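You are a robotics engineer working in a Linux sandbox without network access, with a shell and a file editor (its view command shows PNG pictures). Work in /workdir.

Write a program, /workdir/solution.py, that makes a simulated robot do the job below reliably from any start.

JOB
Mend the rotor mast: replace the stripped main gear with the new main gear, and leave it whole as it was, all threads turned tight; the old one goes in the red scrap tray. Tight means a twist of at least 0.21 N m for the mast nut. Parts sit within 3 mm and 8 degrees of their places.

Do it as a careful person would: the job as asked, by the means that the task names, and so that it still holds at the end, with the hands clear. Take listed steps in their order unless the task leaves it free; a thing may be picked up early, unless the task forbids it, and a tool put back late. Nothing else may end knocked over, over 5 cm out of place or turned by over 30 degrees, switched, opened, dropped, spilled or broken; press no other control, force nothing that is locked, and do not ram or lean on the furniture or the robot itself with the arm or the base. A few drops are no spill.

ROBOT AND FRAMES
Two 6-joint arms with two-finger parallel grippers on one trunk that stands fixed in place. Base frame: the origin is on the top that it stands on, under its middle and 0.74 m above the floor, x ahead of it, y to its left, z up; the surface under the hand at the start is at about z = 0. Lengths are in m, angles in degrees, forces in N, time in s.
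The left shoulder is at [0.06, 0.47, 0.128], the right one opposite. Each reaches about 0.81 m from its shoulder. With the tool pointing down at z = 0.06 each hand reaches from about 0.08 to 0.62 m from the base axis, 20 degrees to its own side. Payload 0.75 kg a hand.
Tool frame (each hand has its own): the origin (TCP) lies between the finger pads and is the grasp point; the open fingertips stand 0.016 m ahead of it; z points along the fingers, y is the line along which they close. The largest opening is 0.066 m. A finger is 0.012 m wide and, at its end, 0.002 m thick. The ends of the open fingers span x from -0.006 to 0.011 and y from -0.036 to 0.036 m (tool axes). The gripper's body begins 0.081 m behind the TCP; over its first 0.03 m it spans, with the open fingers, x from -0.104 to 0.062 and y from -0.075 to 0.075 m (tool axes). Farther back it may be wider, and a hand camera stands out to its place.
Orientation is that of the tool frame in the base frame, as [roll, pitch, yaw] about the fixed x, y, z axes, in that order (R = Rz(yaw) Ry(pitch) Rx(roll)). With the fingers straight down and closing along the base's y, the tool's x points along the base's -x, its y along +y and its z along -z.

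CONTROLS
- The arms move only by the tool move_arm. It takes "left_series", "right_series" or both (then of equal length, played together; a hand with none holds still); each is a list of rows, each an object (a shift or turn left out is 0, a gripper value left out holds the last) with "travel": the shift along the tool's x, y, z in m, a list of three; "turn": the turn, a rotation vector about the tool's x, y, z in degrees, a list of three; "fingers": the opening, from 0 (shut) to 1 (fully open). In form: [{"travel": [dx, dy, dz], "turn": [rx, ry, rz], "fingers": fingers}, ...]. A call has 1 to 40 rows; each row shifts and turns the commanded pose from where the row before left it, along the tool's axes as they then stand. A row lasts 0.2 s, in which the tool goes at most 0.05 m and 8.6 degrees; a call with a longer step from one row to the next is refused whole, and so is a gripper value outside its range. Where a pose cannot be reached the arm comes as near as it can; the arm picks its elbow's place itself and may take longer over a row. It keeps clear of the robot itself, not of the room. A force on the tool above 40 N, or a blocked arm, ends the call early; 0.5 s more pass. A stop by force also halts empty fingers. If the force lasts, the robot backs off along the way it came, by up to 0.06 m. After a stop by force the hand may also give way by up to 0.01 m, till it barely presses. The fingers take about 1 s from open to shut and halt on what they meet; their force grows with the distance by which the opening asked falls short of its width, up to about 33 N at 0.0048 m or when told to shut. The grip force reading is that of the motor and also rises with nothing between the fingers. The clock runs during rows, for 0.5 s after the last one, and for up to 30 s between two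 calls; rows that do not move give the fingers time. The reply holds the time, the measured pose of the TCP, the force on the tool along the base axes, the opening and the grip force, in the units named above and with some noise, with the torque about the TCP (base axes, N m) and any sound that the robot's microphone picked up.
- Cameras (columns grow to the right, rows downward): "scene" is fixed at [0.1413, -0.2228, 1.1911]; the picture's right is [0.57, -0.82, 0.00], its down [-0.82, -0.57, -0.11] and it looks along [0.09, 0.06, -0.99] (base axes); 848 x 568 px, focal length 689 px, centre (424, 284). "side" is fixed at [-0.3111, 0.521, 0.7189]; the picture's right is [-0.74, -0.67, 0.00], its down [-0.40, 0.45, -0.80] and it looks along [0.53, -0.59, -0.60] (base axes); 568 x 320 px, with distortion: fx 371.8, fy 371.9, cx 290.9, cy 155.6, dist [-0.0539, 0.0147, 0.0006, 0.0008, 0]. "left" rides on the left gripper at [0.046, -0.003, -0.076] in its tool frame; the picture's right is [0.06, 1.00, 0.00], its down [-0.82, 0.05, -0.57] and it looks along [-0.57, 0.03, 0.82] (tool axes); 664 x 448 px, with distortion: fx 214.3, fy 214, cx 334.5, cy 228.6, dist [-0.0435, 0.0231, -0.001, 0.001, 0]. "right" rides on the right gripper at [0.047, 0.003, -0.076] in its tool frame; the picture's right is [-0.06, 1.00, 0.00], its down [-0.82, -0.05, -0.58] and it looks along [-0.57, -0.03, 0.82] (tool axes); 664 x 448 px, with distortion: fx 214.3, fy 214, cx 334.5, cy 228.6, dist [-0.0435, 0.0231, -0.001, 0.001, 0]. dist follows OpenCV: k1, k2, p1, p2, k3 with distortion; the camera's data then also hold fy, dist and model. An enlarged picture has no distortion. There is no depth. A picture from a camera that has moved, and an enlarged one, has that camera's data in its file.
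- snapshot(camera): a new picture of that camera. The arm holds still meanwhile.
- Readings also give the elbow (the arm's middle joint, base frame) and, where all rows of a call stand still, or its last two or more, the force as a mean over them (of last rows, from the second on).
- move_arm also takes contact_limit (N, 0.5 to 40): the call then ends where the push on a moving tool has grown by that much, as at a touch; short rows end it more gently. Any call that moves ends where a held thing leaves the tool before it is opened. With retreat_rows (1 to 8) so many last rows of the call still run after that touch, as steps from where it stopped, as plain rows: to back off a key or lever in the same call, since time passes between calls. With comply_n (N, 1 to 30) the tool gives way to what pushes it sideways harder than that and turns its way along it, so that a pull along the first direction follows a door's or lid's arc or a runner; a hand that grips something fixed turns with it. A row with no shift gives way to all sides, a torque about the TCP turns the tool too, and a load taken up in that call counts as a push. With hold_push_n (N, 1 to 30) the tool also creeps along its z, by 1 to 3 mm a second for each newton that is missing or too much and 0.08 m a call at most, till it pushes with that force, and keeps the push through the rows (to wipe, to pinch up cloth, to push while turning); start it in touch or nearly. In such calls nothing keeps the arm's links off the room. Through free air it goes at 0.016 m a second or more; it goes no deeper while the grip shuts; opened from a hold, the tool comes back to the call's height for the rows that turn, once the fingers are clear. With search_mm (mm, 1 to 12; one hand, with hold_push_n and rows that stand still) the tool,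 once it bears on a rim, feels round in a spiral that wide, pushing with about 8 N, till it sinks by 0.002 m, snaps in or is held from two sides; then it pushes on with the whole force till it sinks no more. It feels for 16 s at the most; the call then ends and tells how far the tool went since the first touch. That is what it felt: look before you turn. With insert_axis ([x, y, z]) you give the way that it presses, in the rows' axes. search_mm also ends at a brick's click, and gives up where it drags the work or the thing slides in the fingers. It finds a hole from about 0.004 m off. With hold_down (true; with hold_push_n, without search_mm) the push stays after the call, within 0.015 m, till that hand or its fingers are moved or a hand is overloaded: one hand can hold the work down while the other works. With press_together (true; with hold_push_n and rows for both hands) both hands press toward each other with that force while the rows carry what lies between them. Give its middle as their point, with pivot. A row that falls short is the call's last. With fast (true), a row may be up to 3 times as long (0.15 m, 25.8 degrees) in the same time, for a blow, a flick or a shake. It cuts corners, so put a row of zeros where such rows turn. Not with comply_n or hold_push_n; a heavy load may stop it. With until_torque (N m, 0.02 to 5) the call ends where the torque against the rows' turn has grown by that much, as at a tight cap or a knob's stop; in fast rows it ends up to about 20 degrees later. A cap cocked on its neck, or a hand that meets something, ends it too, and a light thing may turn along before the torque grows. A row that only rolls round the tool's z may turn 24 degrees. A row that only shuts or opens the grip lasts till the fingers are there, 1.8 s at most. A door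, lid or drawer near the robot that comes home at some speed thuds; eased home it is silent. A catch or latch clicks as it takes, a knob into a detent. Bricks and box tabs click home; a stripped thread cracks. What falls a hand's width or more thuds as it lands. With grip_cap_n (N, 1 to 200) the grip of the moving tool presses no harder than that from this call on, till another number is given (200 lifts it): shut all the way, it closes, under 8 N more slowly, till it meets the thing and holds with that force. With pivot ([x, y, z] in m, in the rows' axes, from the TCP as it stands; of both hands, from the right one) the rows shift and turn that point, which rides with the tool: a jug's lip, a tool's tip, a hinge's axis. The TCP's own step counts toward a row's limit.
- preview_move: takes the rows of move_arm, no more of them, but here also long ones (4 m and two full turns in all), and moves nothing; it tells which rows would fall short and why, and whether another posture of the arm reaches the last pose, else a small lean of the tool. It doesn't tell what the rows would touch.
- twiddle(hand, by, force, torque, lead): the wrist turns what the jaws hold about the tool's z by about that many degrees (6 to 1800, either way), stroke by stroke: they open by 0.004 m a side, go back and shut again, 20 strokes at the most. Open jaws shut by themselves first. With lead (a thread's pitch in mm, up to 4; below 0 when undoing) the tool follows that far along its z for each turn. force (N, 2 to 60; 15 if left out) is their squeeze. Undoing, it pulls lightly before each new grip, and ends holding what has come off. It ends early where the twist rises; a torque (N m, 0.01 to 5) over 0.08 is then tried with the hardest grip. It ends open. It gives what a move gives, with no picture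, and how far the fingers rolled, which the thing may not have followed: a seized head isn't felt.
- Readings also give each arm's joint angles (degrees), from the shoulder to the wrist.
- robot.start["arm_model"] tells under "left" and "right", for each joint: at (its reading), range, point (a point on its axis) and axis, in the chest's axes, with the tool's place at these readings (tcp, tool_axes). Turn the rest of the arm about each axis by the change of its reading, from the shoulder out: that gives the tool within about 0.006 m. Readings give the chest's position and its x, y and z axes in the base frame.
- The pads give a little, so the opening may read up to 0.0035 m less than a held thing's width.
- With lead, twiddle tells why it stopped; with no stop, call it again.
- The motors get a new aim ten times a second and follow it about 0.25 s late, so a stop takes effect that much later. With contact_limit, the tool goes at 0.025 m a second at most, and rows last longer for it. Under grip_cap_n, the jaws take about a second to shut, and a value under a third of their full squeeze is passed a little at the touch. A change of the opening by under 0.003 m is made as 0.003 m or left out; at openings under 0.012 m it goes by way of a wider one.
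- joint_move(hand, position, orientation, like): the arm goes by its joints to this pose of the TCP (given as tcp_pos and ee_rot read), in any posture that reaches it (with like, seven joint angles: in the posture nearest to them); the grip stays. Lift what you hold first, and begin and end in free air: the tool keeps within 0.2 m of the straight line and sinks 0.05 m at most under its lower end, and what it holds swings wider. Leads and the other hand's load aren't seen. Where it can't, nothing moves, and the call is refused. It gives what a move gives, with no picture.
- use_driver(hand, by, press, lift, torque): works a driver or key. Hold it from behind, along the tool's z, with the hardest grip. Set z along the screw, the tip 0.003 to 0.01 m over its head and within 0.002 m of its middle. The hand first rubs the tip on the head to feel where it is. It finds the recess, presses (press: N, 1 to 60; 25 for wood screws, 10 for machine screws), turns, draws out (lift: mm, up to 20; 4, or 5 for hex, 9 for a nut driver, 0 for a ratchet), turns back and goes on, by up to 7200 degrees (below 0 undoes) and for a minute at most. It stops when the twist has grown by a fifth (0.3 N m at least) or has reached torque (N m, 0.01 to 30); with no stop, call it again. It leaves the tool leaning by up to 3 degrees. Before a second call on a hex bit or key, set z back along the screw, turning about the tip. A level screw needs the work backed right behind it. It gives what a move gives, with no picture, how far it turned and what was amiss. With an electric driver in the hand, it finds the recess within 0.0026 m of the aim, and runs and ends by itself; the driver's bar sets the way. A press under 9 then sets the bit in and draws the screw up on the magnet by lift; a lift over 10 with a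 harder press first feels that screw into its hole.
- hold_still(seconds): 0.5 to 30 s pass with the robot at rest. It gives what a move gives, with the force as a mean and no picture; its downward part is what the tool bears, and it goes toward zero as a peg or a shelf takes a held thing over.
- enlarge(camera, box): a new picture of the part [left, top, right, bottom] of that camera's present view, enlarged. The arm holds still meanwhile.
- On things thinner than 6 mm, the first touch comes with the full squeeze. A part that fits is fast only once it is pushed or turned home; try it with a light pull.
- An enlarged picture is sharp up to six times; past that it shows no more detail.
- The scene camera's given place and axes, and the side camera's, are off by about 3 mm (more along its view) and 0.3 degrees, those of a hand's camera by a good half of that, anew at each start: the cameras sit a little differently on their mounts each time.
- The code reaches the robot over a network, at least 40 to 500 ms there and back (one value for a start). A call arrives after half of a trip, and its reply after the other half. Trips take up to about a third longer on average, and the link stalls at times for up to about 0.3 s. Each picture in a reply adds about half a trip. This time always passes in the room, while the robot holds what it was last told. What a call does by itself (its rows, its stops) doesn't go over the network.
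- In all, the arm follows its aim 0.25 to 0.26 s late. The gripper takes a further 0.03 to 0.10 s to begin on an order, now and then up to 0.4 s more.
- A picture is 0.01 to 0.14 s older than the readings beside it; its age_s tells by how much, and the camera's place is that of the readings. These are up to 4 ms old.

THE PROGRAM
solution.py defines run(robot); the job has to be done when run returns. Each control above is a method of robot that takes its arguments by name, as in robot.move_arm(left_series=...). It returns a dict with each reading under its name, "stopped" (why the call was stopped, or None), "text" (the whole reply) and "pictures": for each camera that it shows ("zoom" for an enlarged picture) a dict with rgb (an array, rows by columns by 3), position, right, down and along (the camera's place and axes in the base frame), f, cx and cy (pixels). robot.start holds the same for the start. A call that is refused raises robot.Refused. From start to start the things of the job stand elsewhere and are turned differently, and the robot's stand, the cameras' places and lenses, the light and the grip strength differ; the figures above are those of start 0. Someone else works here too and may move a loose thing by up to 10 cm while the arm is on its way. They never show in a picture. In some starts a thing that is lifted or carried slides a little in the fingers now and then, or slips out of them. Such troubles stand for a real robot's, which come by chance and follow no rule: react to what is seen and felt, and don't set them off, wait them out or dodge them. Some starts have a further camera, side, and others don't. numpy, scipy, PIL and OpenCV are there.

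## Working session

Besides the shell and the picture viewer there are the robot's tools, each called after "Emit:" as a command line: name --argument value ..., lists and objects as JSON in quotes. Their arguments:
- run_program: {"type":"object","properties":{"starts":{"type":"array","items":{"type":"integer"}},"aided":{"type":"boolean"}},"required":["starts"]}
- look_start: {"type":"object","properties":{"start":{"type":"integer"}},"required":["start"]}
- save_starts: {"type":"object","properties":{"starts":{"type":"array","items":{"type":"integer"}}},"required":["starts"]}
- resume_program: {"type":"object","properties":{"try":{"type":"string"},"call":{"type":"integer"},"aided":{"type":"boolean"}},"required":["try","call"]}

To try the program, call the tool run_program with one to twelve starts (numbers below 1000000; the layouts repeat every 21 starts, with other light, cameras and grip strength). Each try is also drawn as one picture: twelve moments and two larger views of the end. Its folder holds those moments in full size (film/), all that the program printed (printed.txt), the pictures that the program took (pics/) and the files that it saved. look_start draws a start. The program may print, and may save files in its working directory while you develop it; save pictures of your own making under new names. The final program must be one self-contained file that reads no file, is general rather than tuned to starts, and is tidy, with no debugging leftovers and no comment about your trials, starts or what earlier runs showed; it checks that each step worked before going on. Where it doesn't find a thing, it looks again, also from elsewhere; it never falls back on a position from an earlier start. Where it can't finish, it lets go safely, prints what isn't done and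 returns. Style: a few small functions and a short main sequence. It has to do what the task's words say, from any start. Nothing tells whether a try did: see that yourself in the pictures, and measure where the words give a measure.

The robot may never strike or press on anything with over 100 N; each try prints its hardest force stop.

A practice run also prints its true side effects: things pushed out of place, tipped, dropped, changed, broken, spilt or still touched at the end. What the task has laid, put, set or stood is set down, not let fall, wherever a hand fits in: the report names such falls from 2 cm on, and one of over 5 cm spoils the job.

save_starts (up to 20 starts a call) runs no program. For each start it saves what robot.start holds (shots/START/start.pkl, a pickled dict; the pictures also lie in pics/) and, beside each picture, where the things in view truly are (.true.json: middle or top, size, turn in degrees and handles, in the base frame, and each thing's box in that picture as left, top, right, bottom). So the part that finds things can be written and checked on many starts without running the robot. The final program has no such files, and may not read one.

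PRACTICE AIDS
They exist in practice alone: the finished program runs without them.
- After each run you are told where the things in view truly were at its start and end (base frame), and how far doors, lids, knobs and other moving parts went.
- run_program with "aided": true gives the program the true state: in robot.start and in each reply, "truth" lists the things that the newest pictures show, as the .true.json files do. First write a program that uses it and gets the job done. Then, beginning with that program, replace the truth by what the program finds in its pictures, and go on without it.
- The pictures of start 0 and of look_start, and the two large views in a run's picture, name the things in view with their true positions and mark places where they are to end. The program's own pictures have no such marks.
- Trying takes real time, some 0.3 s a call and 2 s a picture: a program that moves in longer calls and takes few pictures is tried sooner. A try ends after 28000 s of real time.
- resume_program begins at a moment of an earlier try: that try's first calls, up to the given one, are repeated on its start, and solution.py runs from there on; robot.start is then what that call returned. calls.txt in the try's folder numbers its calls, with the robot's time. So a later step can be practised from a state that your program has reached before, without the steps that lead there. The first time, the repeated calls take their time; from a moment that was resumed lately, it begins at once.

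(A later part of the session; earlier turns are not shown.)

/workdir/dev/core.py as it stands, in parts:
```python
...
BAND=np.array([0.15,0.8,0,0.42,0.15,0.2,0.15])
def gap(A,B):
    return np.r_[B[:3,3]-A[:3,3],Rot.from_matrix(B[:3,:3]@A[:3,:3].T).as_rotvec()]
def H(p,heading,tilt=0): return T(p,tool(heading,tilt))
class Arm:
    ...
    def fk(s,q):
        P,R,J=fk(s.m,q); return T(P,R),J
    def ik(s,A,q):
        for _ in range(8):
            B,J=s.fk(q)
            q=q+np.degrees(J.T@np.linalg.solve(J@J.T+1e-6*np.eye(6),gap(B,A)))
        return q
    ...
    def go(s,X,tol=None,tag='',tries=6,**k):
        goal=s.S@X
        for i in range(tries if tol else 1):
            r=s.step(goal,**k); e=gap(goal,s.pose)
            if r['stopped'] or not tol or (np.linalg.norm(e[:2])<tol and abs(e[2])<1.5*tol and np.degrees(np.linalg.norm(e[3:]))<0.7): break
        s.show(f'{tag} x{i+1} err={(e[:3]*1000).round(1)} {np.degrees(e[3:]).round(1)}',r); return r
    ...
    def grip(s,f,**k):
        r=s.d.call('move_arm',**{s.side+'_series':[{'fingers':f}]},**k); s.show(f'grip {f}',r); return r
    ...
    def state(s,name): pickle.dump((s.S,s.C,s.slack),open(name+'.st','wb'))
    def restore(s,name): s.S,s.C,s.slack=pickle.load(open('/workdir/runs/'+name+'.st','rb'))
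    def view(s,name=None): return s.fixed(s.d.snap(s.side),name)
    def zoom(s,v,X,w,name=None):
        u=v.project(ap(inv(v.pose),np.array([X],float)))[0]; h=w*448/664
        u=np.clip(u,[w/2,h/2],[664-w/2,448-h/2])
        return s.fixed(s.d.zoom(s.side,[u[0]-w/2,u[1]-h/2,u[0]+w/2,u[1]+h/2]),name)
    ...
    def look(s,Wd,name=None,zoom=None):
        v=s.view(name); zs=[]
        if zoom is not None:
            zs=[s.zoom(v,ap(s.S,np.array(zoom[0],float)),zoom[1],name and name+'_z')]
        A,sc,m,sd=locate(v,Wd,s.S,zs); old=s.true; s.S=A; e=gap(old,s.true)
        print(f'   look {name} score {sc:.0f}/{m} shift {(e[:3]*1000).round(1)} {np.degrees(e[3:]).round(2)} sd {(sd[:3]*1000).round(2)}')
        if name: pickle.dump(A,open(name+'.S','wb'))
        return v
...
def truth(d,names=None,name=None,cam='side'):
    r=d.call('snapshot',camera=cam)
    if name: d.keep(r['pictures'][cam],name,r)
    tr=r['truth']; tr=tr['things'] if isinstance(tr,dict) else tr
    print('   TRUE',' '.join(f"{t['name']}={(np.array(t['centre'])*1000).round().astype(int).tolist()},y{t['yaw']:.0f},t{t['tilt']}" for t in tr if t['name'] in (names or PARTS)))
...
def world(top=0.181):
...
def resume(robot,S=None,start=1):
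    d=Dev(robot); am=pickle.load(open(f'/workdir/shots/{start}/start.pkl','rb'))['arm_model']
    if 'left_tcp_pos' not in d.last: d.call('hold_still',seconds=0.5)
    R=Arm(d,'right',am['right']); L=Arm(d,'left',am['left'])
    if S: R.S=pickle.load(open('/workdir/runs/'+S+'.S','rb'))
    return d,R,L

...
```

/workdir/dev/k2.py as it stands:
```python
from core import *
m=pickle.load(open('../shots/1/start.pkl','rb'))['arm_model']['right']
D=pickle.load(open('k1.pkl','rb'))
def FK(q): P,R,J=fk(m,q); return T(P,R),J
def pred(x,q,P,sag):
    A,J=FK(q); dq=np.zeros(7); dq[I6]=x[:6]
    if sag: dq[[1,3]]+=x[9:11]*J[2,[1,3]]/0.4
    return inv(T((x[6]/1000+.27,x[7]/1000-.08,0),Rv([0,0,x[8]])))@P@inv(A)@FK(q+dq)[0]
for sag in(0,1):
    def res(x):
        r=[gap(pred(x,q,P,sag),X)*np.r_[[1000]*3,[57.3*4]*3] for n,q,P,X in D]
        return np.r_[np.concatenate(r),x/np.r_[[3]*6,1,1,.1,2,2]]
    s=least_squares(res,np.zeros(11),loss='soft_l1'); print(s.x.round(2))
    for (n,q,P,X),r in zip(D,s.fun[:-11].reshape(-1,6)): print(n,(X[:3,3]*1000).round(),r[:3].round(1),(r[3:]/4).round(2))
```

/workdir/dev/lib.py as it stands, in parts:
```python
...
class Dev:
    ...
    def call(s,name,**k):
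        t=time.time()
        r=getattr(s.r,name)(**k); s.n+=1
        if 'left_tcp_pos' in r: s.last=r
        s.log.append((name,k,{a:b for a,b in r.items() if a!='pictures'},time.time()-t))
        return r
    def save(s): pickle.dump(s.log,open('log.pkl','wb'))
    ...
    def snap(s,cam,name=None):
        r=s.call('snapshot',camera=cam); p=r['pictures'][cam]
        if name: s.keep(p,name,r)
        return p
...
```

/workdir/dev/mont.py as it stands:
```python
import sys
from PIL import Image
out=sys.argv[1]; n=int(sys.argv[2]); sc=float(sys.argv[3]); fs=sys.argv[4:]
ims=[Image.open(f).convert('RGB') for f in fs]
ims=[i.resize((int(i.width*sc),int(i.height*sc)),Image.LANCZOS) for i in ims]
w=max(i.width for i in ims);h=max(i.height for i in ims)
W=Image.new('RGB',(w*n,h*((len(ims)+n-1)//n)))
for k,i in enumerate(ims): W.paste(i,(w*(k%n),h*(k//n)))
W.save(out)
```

View /workdir/dev/b.png

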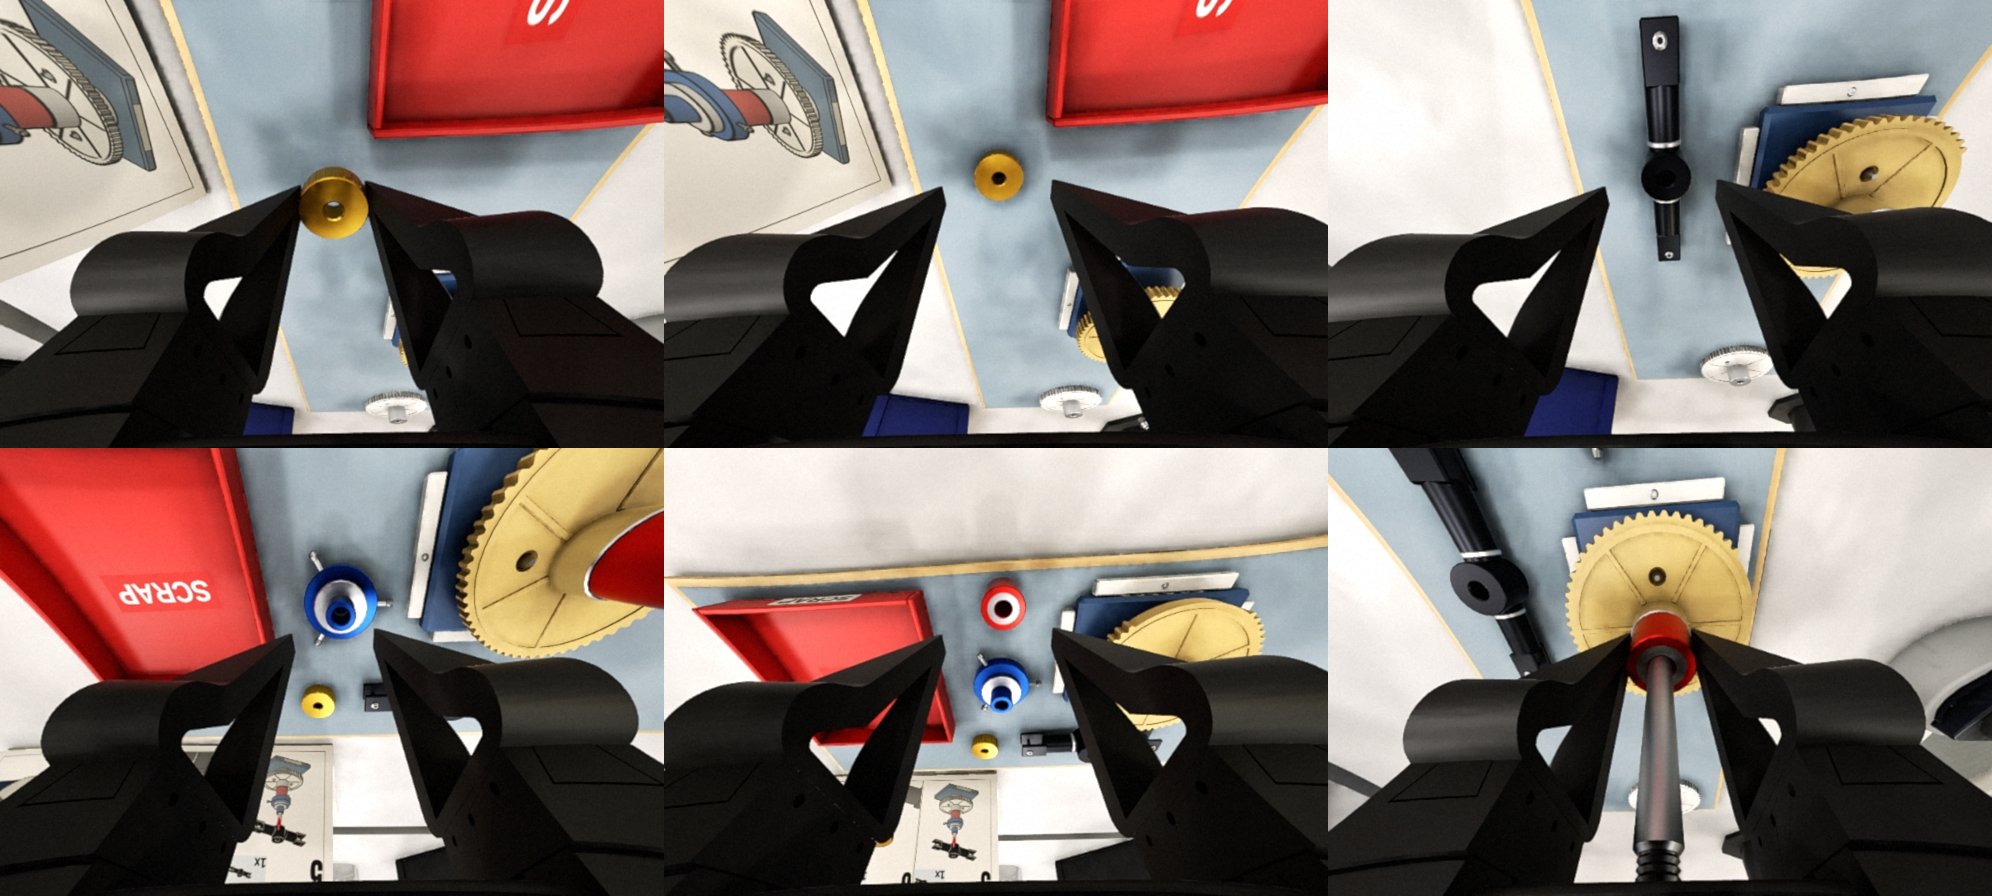

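```bash
cd /workdir; tail -3 runs/011_start1/calls.txt; head -3 runs/011_start1/calls.txt
cat > /workdir/solution.py <<'E'
import sys; sys.path.insert(0,'/workdir/dev')
from core import *
def run(robot):
    d,R,L=resume(robot); R.restore('011_start1/R'); L.restore('010_start1/L')
    try:
        p=L.view('obs')
        obs=lambda n,z=.17,w=112:L.zoom(p,ap(L.S,np.array([0,0,z])),w,n)
        G=lambda x,y,z,h=62,t=32:H((x,y,z),h,t)@T((-.0035,0,-.010))
        W=world(.074)
        R.go(G(0,0,.21),fingers=.8); R.look(W,'g1',((0,0,.06),200))
        R.go(G(0,0,.13)); R.look(W,'g2',((0,0,.06),200)); obs('o1',.16,250)
        R.go(G(0,0,.09),0.0015); R.look(W,'g3',((0,0,.06),200)); obs('o2',.14,250)
        R.go(G(0,0,.067),0.001); obs('o3',.14,250); R.view('g4'); q=d.snap('side'); d.zoom('side',[200,100,380,200],'side')
        R.grip(0,grip_cap_n=25); R.view('g5')
        for z in(.09,.14,.225):
            R.go(G(0,0,z),step=.006); truth(d,['stripped main gear','mast stand']); obs(f'o{int(z*1000)}',z,250)
        R.view('g6'); R.state('R')
        R.go(G(.015,-.25,.225,45)); R.go(G(.015,-.25,.07,45)); R.view('g7'); truth(d,['stripped main gear'])
        R.go(G(.015,-.25,.03,45),step=.004); truth(d,['stripped main gear']); R.grip(.8); R.go(G(.015,-.25,.2,45)); truth(d,['stripped main gear'])
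        R.go(G(0,-.03,.22,62)); R.look(world(0),'e1',((0,0,.06),200))
        R.go(H((0,-.02,.22),90)); R.look(world(0),'e2',((0,0,.06),150))
        R.go(G(-.03,-.06,.10,62)); R.look(world(0),'e3',((0,0,.06),200))
        R.state('R2')
    finally: d.save()
E
```

```text
191 283.0 s snapshot
192 283.8 s enlarge
193 286.3 s move_arm
1 2.2 s move_arm
2 5.7 s move_arm
3 6.0 s snapshot
```

Emit:
resume_program --try "011_start1" --call 193 --aided true

```text
start 1: the program ran to its end; ended at 360 s after 54 calls; force stops 0; side effects: none; picture: runs/012_start1/film.png
truly, at the start (base frame, m): main gear middle [0.284, 0.22, 0.024], turned 128.0 degrees; bearing block middle [0.27, -0.08, 0.088], turned -90.0 degrees; swashplate middle [0.266, -0.08, 0.12], turned -90.0 degrees; rotor head middle [0.27, -0.08, 0.152], turned -90.0 degrees; mast nut middle [0.27, -0.08, 0.174], turned -90.0 degrees; stripped main gear middle [0.27, -0.08, 0.06], turned -90.0 degrees; red scrap tray inside top [0.285, -0.33, 0.014], turned -90.0 degrees; blue tool box lid middle [0.623, 0.355, 0.27], turned to -0.0 degrees (shut 0.0, open 100.0); scrap tray middle [0.285, -0.33, 0.023], turned -90.0 degrees; blue tool box middle [0.631, 0.352, 0.115], turned 65.0 degrees; mast stand middle [0.27, -0.08, 0.093], turned -90.0 degrees; rotor project board middle [0.325, -0.08, 0.01], turned -90.0 degrees; rotor leaflet middle [0.568, -0.426, 0.133], turned -90.0 degrees
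truly, at the end (base frame, m): main gear middle [0.284, 0.22, 0.024], turned 128.0 degrees; bearing block middle [0.22, -0.196, 0.024], turned -179.0 degrees; swashplate middle [0.298, -0.196, 0.028], turned 178.0 degrees; rotor head middle [0.383, -0.104, 0.025], turned -90.0 degrees; mast nut middle [0.391, -0.224, 0.017], turned -79.0 degrees; stripped main gear middle [0.269, -0.324, 0.028], turned -114.0 degrees; red scrap tray inside top [0.285, -0.33, 0.014], turned -90.0 degrees; mast stand middle [0.27, -0.081, 0.093], turned -90.0 degrees; rotor project board middle [0.325, -0.08, 0.01], turned -90.0 degrees; scrap tray middle [0.285, -0.33, 0.023], turned -90.0 degrees; blue tool box middle [0.631, 0.352, 0.115], turned 65.0 degrees; blue tool box lid middle [0.623, 0.355, 0.27], turned to -0.0 degrees (shut 0.0, open 100.0); quad project board middle [0.137, -0.1, -0.232], turned -90.0 degrees; rotor leaflet middle [0.568, -0.426, 0.133], turned -90.0 degrees
truly, parts that move: blue tool box lid turns from 0 (shut) to 100 (open) degrees: -0 at the start, -0 to -0 on the way, -0 at the end
.3 98.8] F=[0.5, 2.6, -2.4] w=0.0529 g=0.1 Mz=0.02 q5,6=[27.3  0.4]  
   look g3 score 216/343 shift [-2.2  1.7  1. ] [-0.09  0.21  0.22] sd [0.11 0.12 0.11]
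[20]  x6 err=[1.2 1.1 2.2] [ 0.4 -0.3 -0.2] at=[-0.1 -0.8 79.6] F=[-1.3, -4.1, -0.6] w=0.0529 g=0.0 Mz=-0.01 q5,6=[22.3  0.9]  
[25] grip 0 at=[-0.1 -0.1 80.1] F=[-0.1, -3.0, 1.7] w=0.0313 g=23.5 Mz=0.02 q5,6=[22.2  0.1]  
[27]  x1 err=[-0.   1.2 -4.9] [-0.3  0.  -0.1] at=[-1.  -1.  95.4] F=[3.3, 7.5, -9.4] w=0.0313 g=23.7 Mz=0.0 q5,6=[26.5  0.7]  
   TRUE stripped main gear=[270, -81, 76],y-90,t0 mast stand=[270, -80, 93],y-90,t0
[30]  x1 err=[-3.3  0.9 -2.3] [-0.2  0.3  0.2] at=[ -4.3  -1.4 147.9] F=[3.5, 8.6, -9.5] w=0.0313 g=23.9 Mz=0.02 q5,6=[36.6  1. ]  
   TRUE stripped main gear=[269, -83, 128],y-90,t1 mast stand=[270, -82, 94],y-90,t1
[33]  x1 err=[-0.1 -3.3  0.4] [-0.2 -0.1  0.1] at=[ -1.   -5.4 235.8] F=[0.5, 0.5, -4.9] w=0.0313 g=23.5 Mz=-0.03 q5,6=[53.   0.1]  
   TRUE stripped main gear=[278, -90, 216],y-91,t1 mast stand=[270, -81, 93],y-90,t0
[37]  x1 err=[-0.6  1.7  3. ] [ 1.1 -0.1  0.1] at=[  12.5 -249.9  238.3] F=[3.8, 2.3, 0.7] w=0.0313 g=23.7 Mz=-0.03 q5,6=[ 62.7 -24.1]  
[38]  x1 err=[-0.  -2.   0.2] [ 0.1  0.2 -0. ] at=[  13.5 -253.6   80.6] F=[0.1, -0.8, 2.0] w=0.0313 g=23.5 Mz=0.03 q5,6=[ 28.4 -38.6]  
   TRUE stripped main gear=[267, -336, 53],y-107,t1
[41]  x1 err=[ 7.8  3.8 12.2] [ 1.2 -2.2 -0.3] at=[  20.3 -247.    52.8] F=[-4.0, -5.5, 22.8] w=0.0313 g=24.1 Mz=0.13 q5,6=[ 16.7 -55.1]  
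   TRUE stripped main gear=[274, -327, 28],y-112,t0
[43] grip 0.8 at=[  19.7 -248.7   48.7] F=[-0.3, -0.9, 12.0] w=0.052 g=0.1 Mz=-0.02 q5,6=[ 16.4 -55.9]  
[44]  x1 err=[-1.9  2.3 -8.2] [-0.7  1.4  0.4] at=[  11.7 -249.7  202. ] F=[1.3, 0.4, -4.0] w=0.0533 g=0.0 Mz=0.02 q5,6=[ 57.8 -23.7]  
   TRUE stripped main gear=[269, -324, 28],y-114,t0
[46]  x1 err=[-1.3 -2.5 -3.9] [-0.9 -0.   0.1] at=[ -2.1 -34.8 226.5] F=[-2.7, -4.0, -2.7] w=0.0533 g=0.2 Mz=-0.03 q5,6=[51.8 -2.6]  
   look e1 score 371/453 shift [ 5.9 -4.5 -0.6] [-0.15 -0.23 -0.72] sd [0.46 0.42 0.32]
[49]  x1 err=[-0.1  0.6  0.6] [-0.2 -0.  -0.2] at=[ -0.2 -19.4 220.6] F=[-4.1, -5.6, -3.2] w=0.0533 g=0.0 Mz=-0.02 q5,6=[ 92.6 -28.3]  
   look e2 score 495/643 shift [ 1.4 -1.8 -0.1] [ 0.33  0.95 -0.04] sd [0.56 0.4  0.18]
[52]  x1 err=[0.2 1.2 1.1] [-0.1  0.1  0.2] at=[-31.  -60.8 111.4] F=[2.9, 5.4, 0.1] w=0.0533 g=0.1 Mz=-0.02 q5,6=[27.5  2.4]  
   look e3 score 349/596 shift [-7.8  6.9  0.3] [-0.18 -0.85  0.79] sd [0.18 0.18 0.19]
```

```bash
cd /workdir/runs/012_start1; head -8 printed.txt | cut -c1-170; python ../../dev/mont.py ../../dev/b.png 3 0.9 o2.png o3.png o140.png g1.png g5.png g6.png g7.png e2_z.png e3_z.png
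```

```text
[2]  x1 err=[-1.9 -0.9  3.5] [ 0.   0.1 -0.3] at=[ -3.   -3.  223.8] F=[-0.5, 1.1, 2.6] w=0.0529 g=0.1 Mz=0.01 q5,6=[50.8  2.7]  
   look g1 score 256/335 shift [ 0.8 -1.8  1.1] [-0.45 -1.25 -0.4 ] sd [0.21 0.23 0.43]
[5]  x1 err=[1.1 0.8 0.3] [ 0.3 -0.2  0.2] at=[ -0.1  -1.2 140.7] F=[0.4, 1.7, 2.8] w=0.0529 g=0.0 Mz=0.0 q5,6=[34.4  0.2]  
   look g2 score 223/330 shift [-5.4  3.5 -0.6] [0.22 0.15 0.52] sd [0.14 0.14 0.18]
[11]  x3 err=[-0.3 -0.2 -1.5] [ 0.1  0.3 -0.4] at=[-1.3 -2.3 98.8] F=[0.5, 2.6, -2.4] w=0.0529 g=0.1 Mz=0.02 q5,6=[27.3  0.4]  
   look g3 score 216/343 shift [-2.2  1.7  1. ] [-0.09  0.21  0.22] sd [0.11 0.12 0.11]
[20]  x6 err=[1.2 1.1 2.2] [ 0.4 -0.3 -0.2] at=[-0.1 -0.8 79.6] F=[-1.3, -4.1, -0.6] w=0.0529 g=0.0 Mz=-0.01 q5,6=[22.3  0.9]  
[25] grip 0 at=[-0.1 -0.1 80.1] F=[-0.1, -3.0, 1.7] w=0.0313 g=23.5 Mz=0.02 q5,6=[22.2  0.1]  
```

View /workdir/dev/b.png

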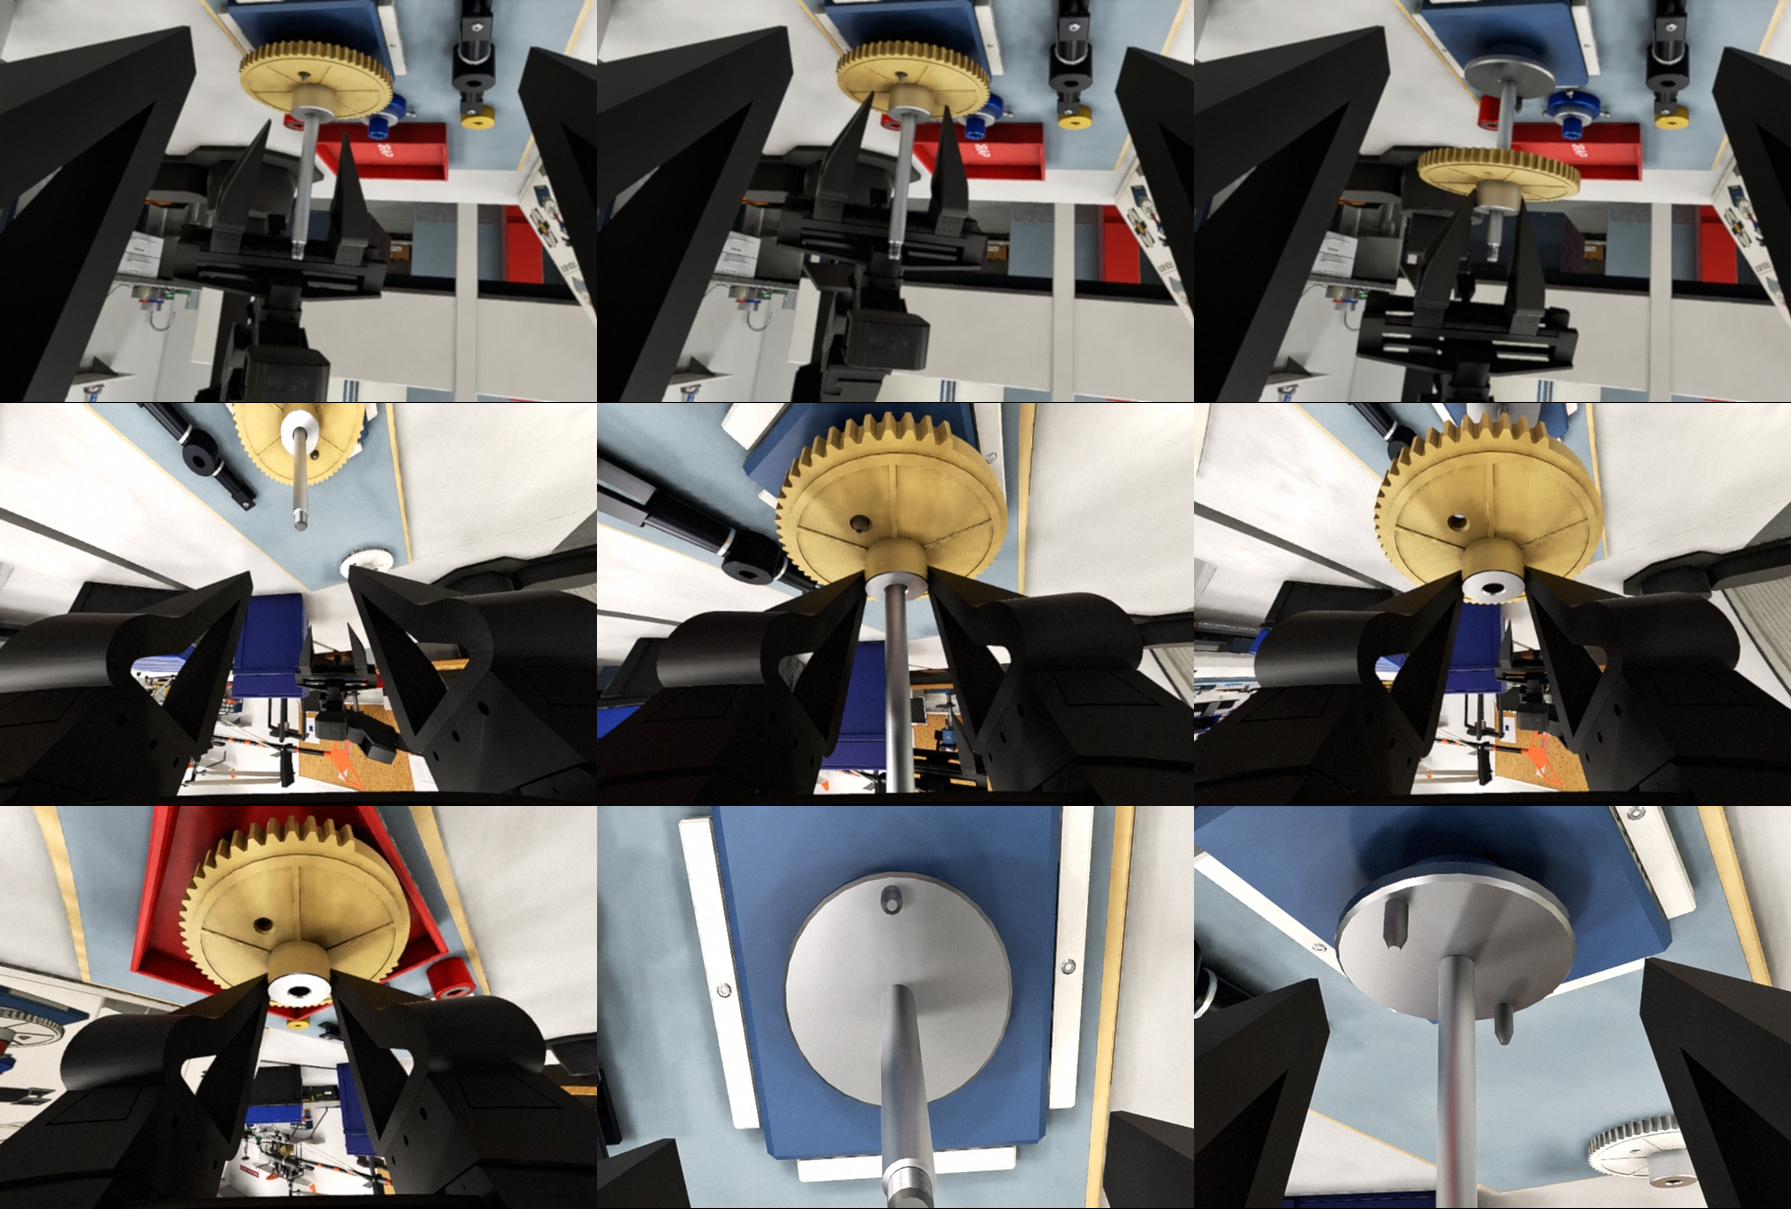

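```bash
cd /workdir/runs/011_start1; python ../../dev/mont.py ../../dev/b.png 3 0.9 n6.png r9.png s9.png b9.png r7.png s7.png b7.png r1_z.png s1_z.png
```

```text
(no output)
```

View /workdir/dev/b.png

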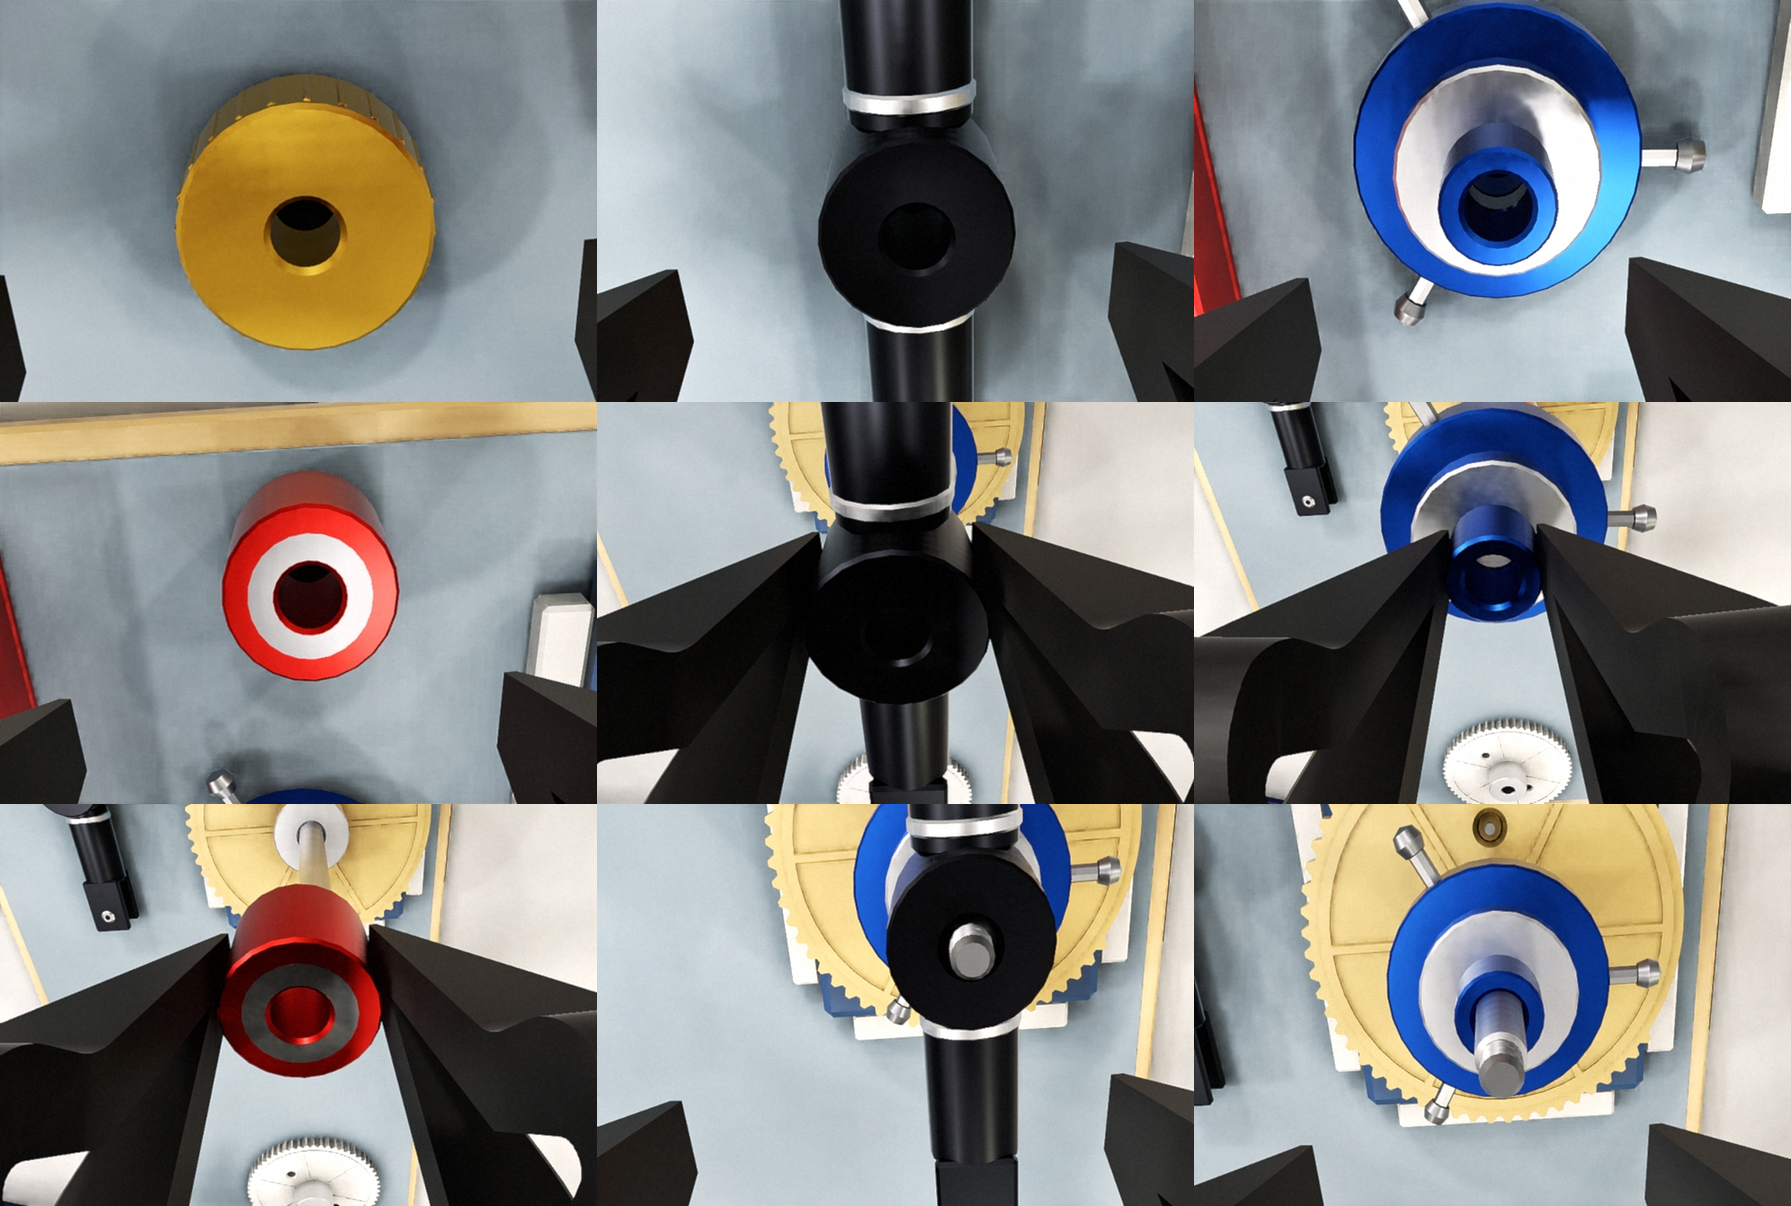

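```bash
cat > /workdir/solution.py <<'E'
import sys; sys.path.insert(0,'/workdir/dev')
from core import *
def step(s,goal,hold,relax,band=1.0,step=.03):
    q=s.ik(s.pose,s.q); A0=s.fk(q)[0]; g=gap(A0,goal)
    n=max(1,int(np.ceil(max(np.linalg.norm(g[:3])/step,np.degrees(np.linalg.norm(g[3:]))/6))))
    slack=np.zeros(7); Q=[q]
    for i in range(1,n+1):
        q1=s.ik(T(A0[:3,3]+g[:3]*i/n,Rot.from_rotvec(g[3:]*i/n).as_matrix()@A0[:3,:3]),q); dq=q1-q
        slack+=(np.sign(dq)*BAND*band-slack)*np.clip(abs(dq)/0.08,0,1); q=q1; Q.append(q+slack)
    Q+=[Q[-1]]*hold+[q]
    C=[s.fk(x)[0] for x in Q]
    rows=[{'travel':(inv(a)@b)[:3,3].tolist(),'turn':rv((inv(a)@b)[:3,:3]).tolist()} for a,b in zip(C,C[1:])]
    s.d.call('move_arm',right_series=rows)
    return gap(goal,s.pose),q-s.ik(s.pose,s.q)
def run(robot):
    d=Dev(robot); R=Arm(d,'right',robot.start['arm_model']['right']); L=Arm(d,'left',robot.start['arm_model']['left'])
    try:
        L.go(H((0.03,0.5,0.30),0)); R.go(H((0,0,0.28),90))
        print('fk vs read',R.ik(R.pose,R.q)-R.q)
        for hold in(1,3,6):
            rng=np.random.default_rng(0); E=[];D=[]
            for k in range(6):
                goal=R.S@H(np.array([0,0,.26])+rng.uniform(-.04,.04,3),90)
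                row=[]
                for j in range(3):
                    e,dq=step(R,goal,hold,True); row.append(e[:3]*1000)
                    if j==0: D.append(dq)
                p=R.pose; d.call('move_arm',right_series=[{'fingers':k%2*.5+.5}]); row.append(gap(p,R.pose)[:3]*1000); E.append(row)
                print(hold,*[r.round(1) for r in row],D[-1].round(2))
            print('rms',np.sqrt((np.array(E)**2).mean(0)).round(1).tolist())
    finally: d.save()
E
```

```text
(no output)
```

Emit:
run_program --starts '[1]' --aided true

```text
start 1: the program ran to its end; ended at 146 s after 74 calls; force stops 0; side effects: none; picture: runs/013_start1/film.png
truly, at the start (base frame, m): main gear middle [0.284, 0.22, 0.024], turned 128.0 degrees; bearing block middle [0.27, -0.08, 0.088], turned -90.0 degrees; swashplate middle [0.266, -0.08, 0.12], turned -90.0 degrees; rotor head middle [0.27, -0.08, 0.152], turned -90.0 degrees; mast nut middle [0.27, -0.08, 0.174], turned -90.0 degrees; stripped main gear middle [0.27, -0.08, 0.06], turned -90.0 degrees; red scrap tray inside top [0.285, -0.33, 0.014], turned -90.0 degrees; blue tool box lid middle [0.623, 0.355, 0.27], turned to -0.0 degrees (shut 0.0, open 100.0); scrap tray middle [0.285, -0.33, 0.023], turned -90.0 degrees; blue tool box middle [0.631, 0.352, 0.115], turned 65.0 degrees; mast stand middle [0.27, -0.08, 0.093], turned -90.0 degrees; rotor project board middle [0.325, -0.08, 0.01], turned -90.0 degrees; rotor leaflet middle [0.568, -0.426, 0.133], turned -90.0 degrees
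truly, at the end (base frame, m): main gear middle [0.284, 0.22, 0.024], turned 128.0 degrees; bearing block middle [0.27, -0.08, 0.088], turned -90.0 degrees; swashplate middle [0.266, -0.08, 0.12], turned -90.0 degrees; rotor head middle [0.27, -0.08, 0.152], turned -90.0 degrees; mast nut middle [0.27, -0.08, 0.174], turned -90.0 degrees; stripped main gear middle [0.27, -0.08, 0.06], turned -90.0 degrees; red scrap tray inside top [0.285, -0.33, 0.014], turned -90.0 degrees; mast stand middle [0.27, -0.08, 0.093], turned -90.0 degrees; rotor project board middle [0.325, -0.08, 0.01], turned -90.0 degrees; blue tool box lid middle [0.623, 0.355, 0.27], turned to -0.0 degrees (shut 0.0, open 100.0); scrap tray middle [0.285, -0.33, 0.023], turned -90.0 degrees; blue tool box middle [0.631, 0.352, 0.115], turned 65.0 degrees
truly, parts that move: blue tool box lid turns from 0 (shut) to 100 (open) degrees: -0 at the start, -0 to -0 on the way, -0 at the end
.8] F=[4.8, -1.0, 3.9] w=0.0661 g=0.0 Mz=0.01 q5,6=[103.2  12.3]  
[2]  x1 err=[ 0.  -0.5 -3.2] [-0.7  0.1 -0.3] at=[  0.   -0.5 276.8] F=[-3.8, -7.8, -5.4] w=0.0661 g=0.0 Mz=-0.01 q5,6=[107.4 -28.1]  
fk vs read [ 0.0928 -0.0137  0.     -0.1341 -0.076   0.0483  0.0622]
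1 [ 0.5  5.2 -9.2] [ 0.6 -0.8  0.7] [ 0.3 -0.5  0.3] [-0.5  0.2  0. ] [-0.3  -1.69  0.    0.7   0.03 -0.04 -0.  ]
1 [-2.7 -2.3  4. ] [ 0.4 -0.3  2.4] [0.5 0.4 1.6] [ 0.4  0.9 -1.1] [-0.31  1.02  0.   -0.82  0.23  0.32 -0.03]
1 [-1.2  0.3 -2.6] [ 0.5 -1.   2.8] [ 1.1  0.8 -2.3] [0.  0.  0.1] [-0.16  0.07  0.   -0.63  0.01  0.34  0.04]
1 [1.1 0.3 0.5] [ 0.5  0.9 -8.2] [-0.7 -1.6 -1. ] [-0.1  0.   0.4] [ 0.14 -0.43  0.    0.79 -0.12 -0.55 -0.08]
1 [-1.9  0.6  1.7] [-0.4 -2.5  4.8] [ 0.3 -0.3  1.2] [ 0.   0.  -0.1] [-0.24  0.51  0.   -0.41 -0.03  0.48 -0.15]
1 [-0.4 -1.2 -0.1] [ 0.3  0.5 -0. ] [ 0.3  0.5 -0. ] [0. 0. 0.] [-0.01 -0.05  0.    0.06  0.07 -0.41  0.21]
rms [[1.5, 2.4, 4.3], [0.5, 1.2, 4.2], [0.6, 0.8, 1.3], [0.3, 0.4, 0.5]]
3 [-0.3  1.  -6.2] [ 0.8  0.1 -0.9] [-0.3  0.   0.4] [-0.6 -0.9  0.6] [-0.02 -0.6   0.   -0.32 -0.17  0.23 -0.03]
3 [-2.1 -1.1  4.3] [0.8 1.2 0.3] [ 0.5 -0.8  0.7] [-0.2 -0.5  0.4] [-0.37  0.42  0.    0.2   0.42 -0.25 -0.32]
3 [ 0.1  0.8 -1.2] [0.5 0.6 1.8] [ 0.5  0.2 -2.8] [-0.2 -0.7  0.1] [-0.02 -0.03  0.   -0.18 -0.05  0.3  -0.13]
3 [1.7 1.1 0.8] [ 0.6 -0.3 -7.4] [-0.5  0.4  1.5] [ 0.1  0.3 -0.1] [ 0.1  -0.54  0.    1.03 -0.   -0.49 -0.29]
3 [-0.8 -0.4  0.7] [-0.2 -1.3  1.3] [-0.7 -0.9  1.6] [-0.1  0.   0.3] [-0.07  0.25  0.   -0.23  0.03  0.11  0.34]
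3 [-1.7  0.4  3.1] [ 0.4  0.5 -4.2] [ 0.8 -0.4  2. ] [0.3 0.4 0. ] [-0.29 -0.09  0.    0.76  0.19 -0.59 -0.04]
rms [[1.3, 0.9, 3.4], [0.6, 0.8, 3.6], [0.6, 0.5, 1.7], [0.3, 0.5, 0.3]]
6 [-0.7  0.  -5.2] [0.  0.  1.4] [0.4 0.6 0.2] [-0.2 -0.2  0. ] [-0.03 -0.17  0.   -0.74 -0.11  0.5  -0.13]
6 [-0.7 -1.5  4.6] [-0.7 -0.4 -0.2] [0.5 0.8 0.2] [ 0.9  0.  -0.3] [-0.1   0.25  0.    0.54  0.22 -0.49 -0.12]
6 [-0.4  0.2  0.3] [-0.  -0.1 -0.7] [ 1.2  0.9 -1.9] [-0.7 -0.2  0.3] [ 0.02  0.1   0.   -0.1  -0.19  0.13 -0.04]
6 [-1.5  0.2  1. ] [ 1.4 -0.3 -0.8] [-0.3  0.2  1.5] [ 0.   0.  -0.1] [-0.13  0.06  0.    0.09 -0.09 -0.2  -0.25]
6 [ 0.8  0.  -3.6] [-0.7  1.6  1. ] [ 1.2 -1.9 -2.5] [-0.2  0.1  0.3] [ 0.09 -0.49  0.    0.02  0.01 -0.25  0.09]
6 [-0.8  1.3  3. ] [ 0.3 -2.4 -0.3] [0.3 0.4 3. ] [0.3 0.  0.1] [-0.36  0.13  0.    0.37  0.5   0.14 -0.13]
rms [[0.9, 0.8, 3.4], [0.7, 1.2, 0.9], [0.8, 1.0, 1.9], [0.5, 0.1, 0.2]]
```

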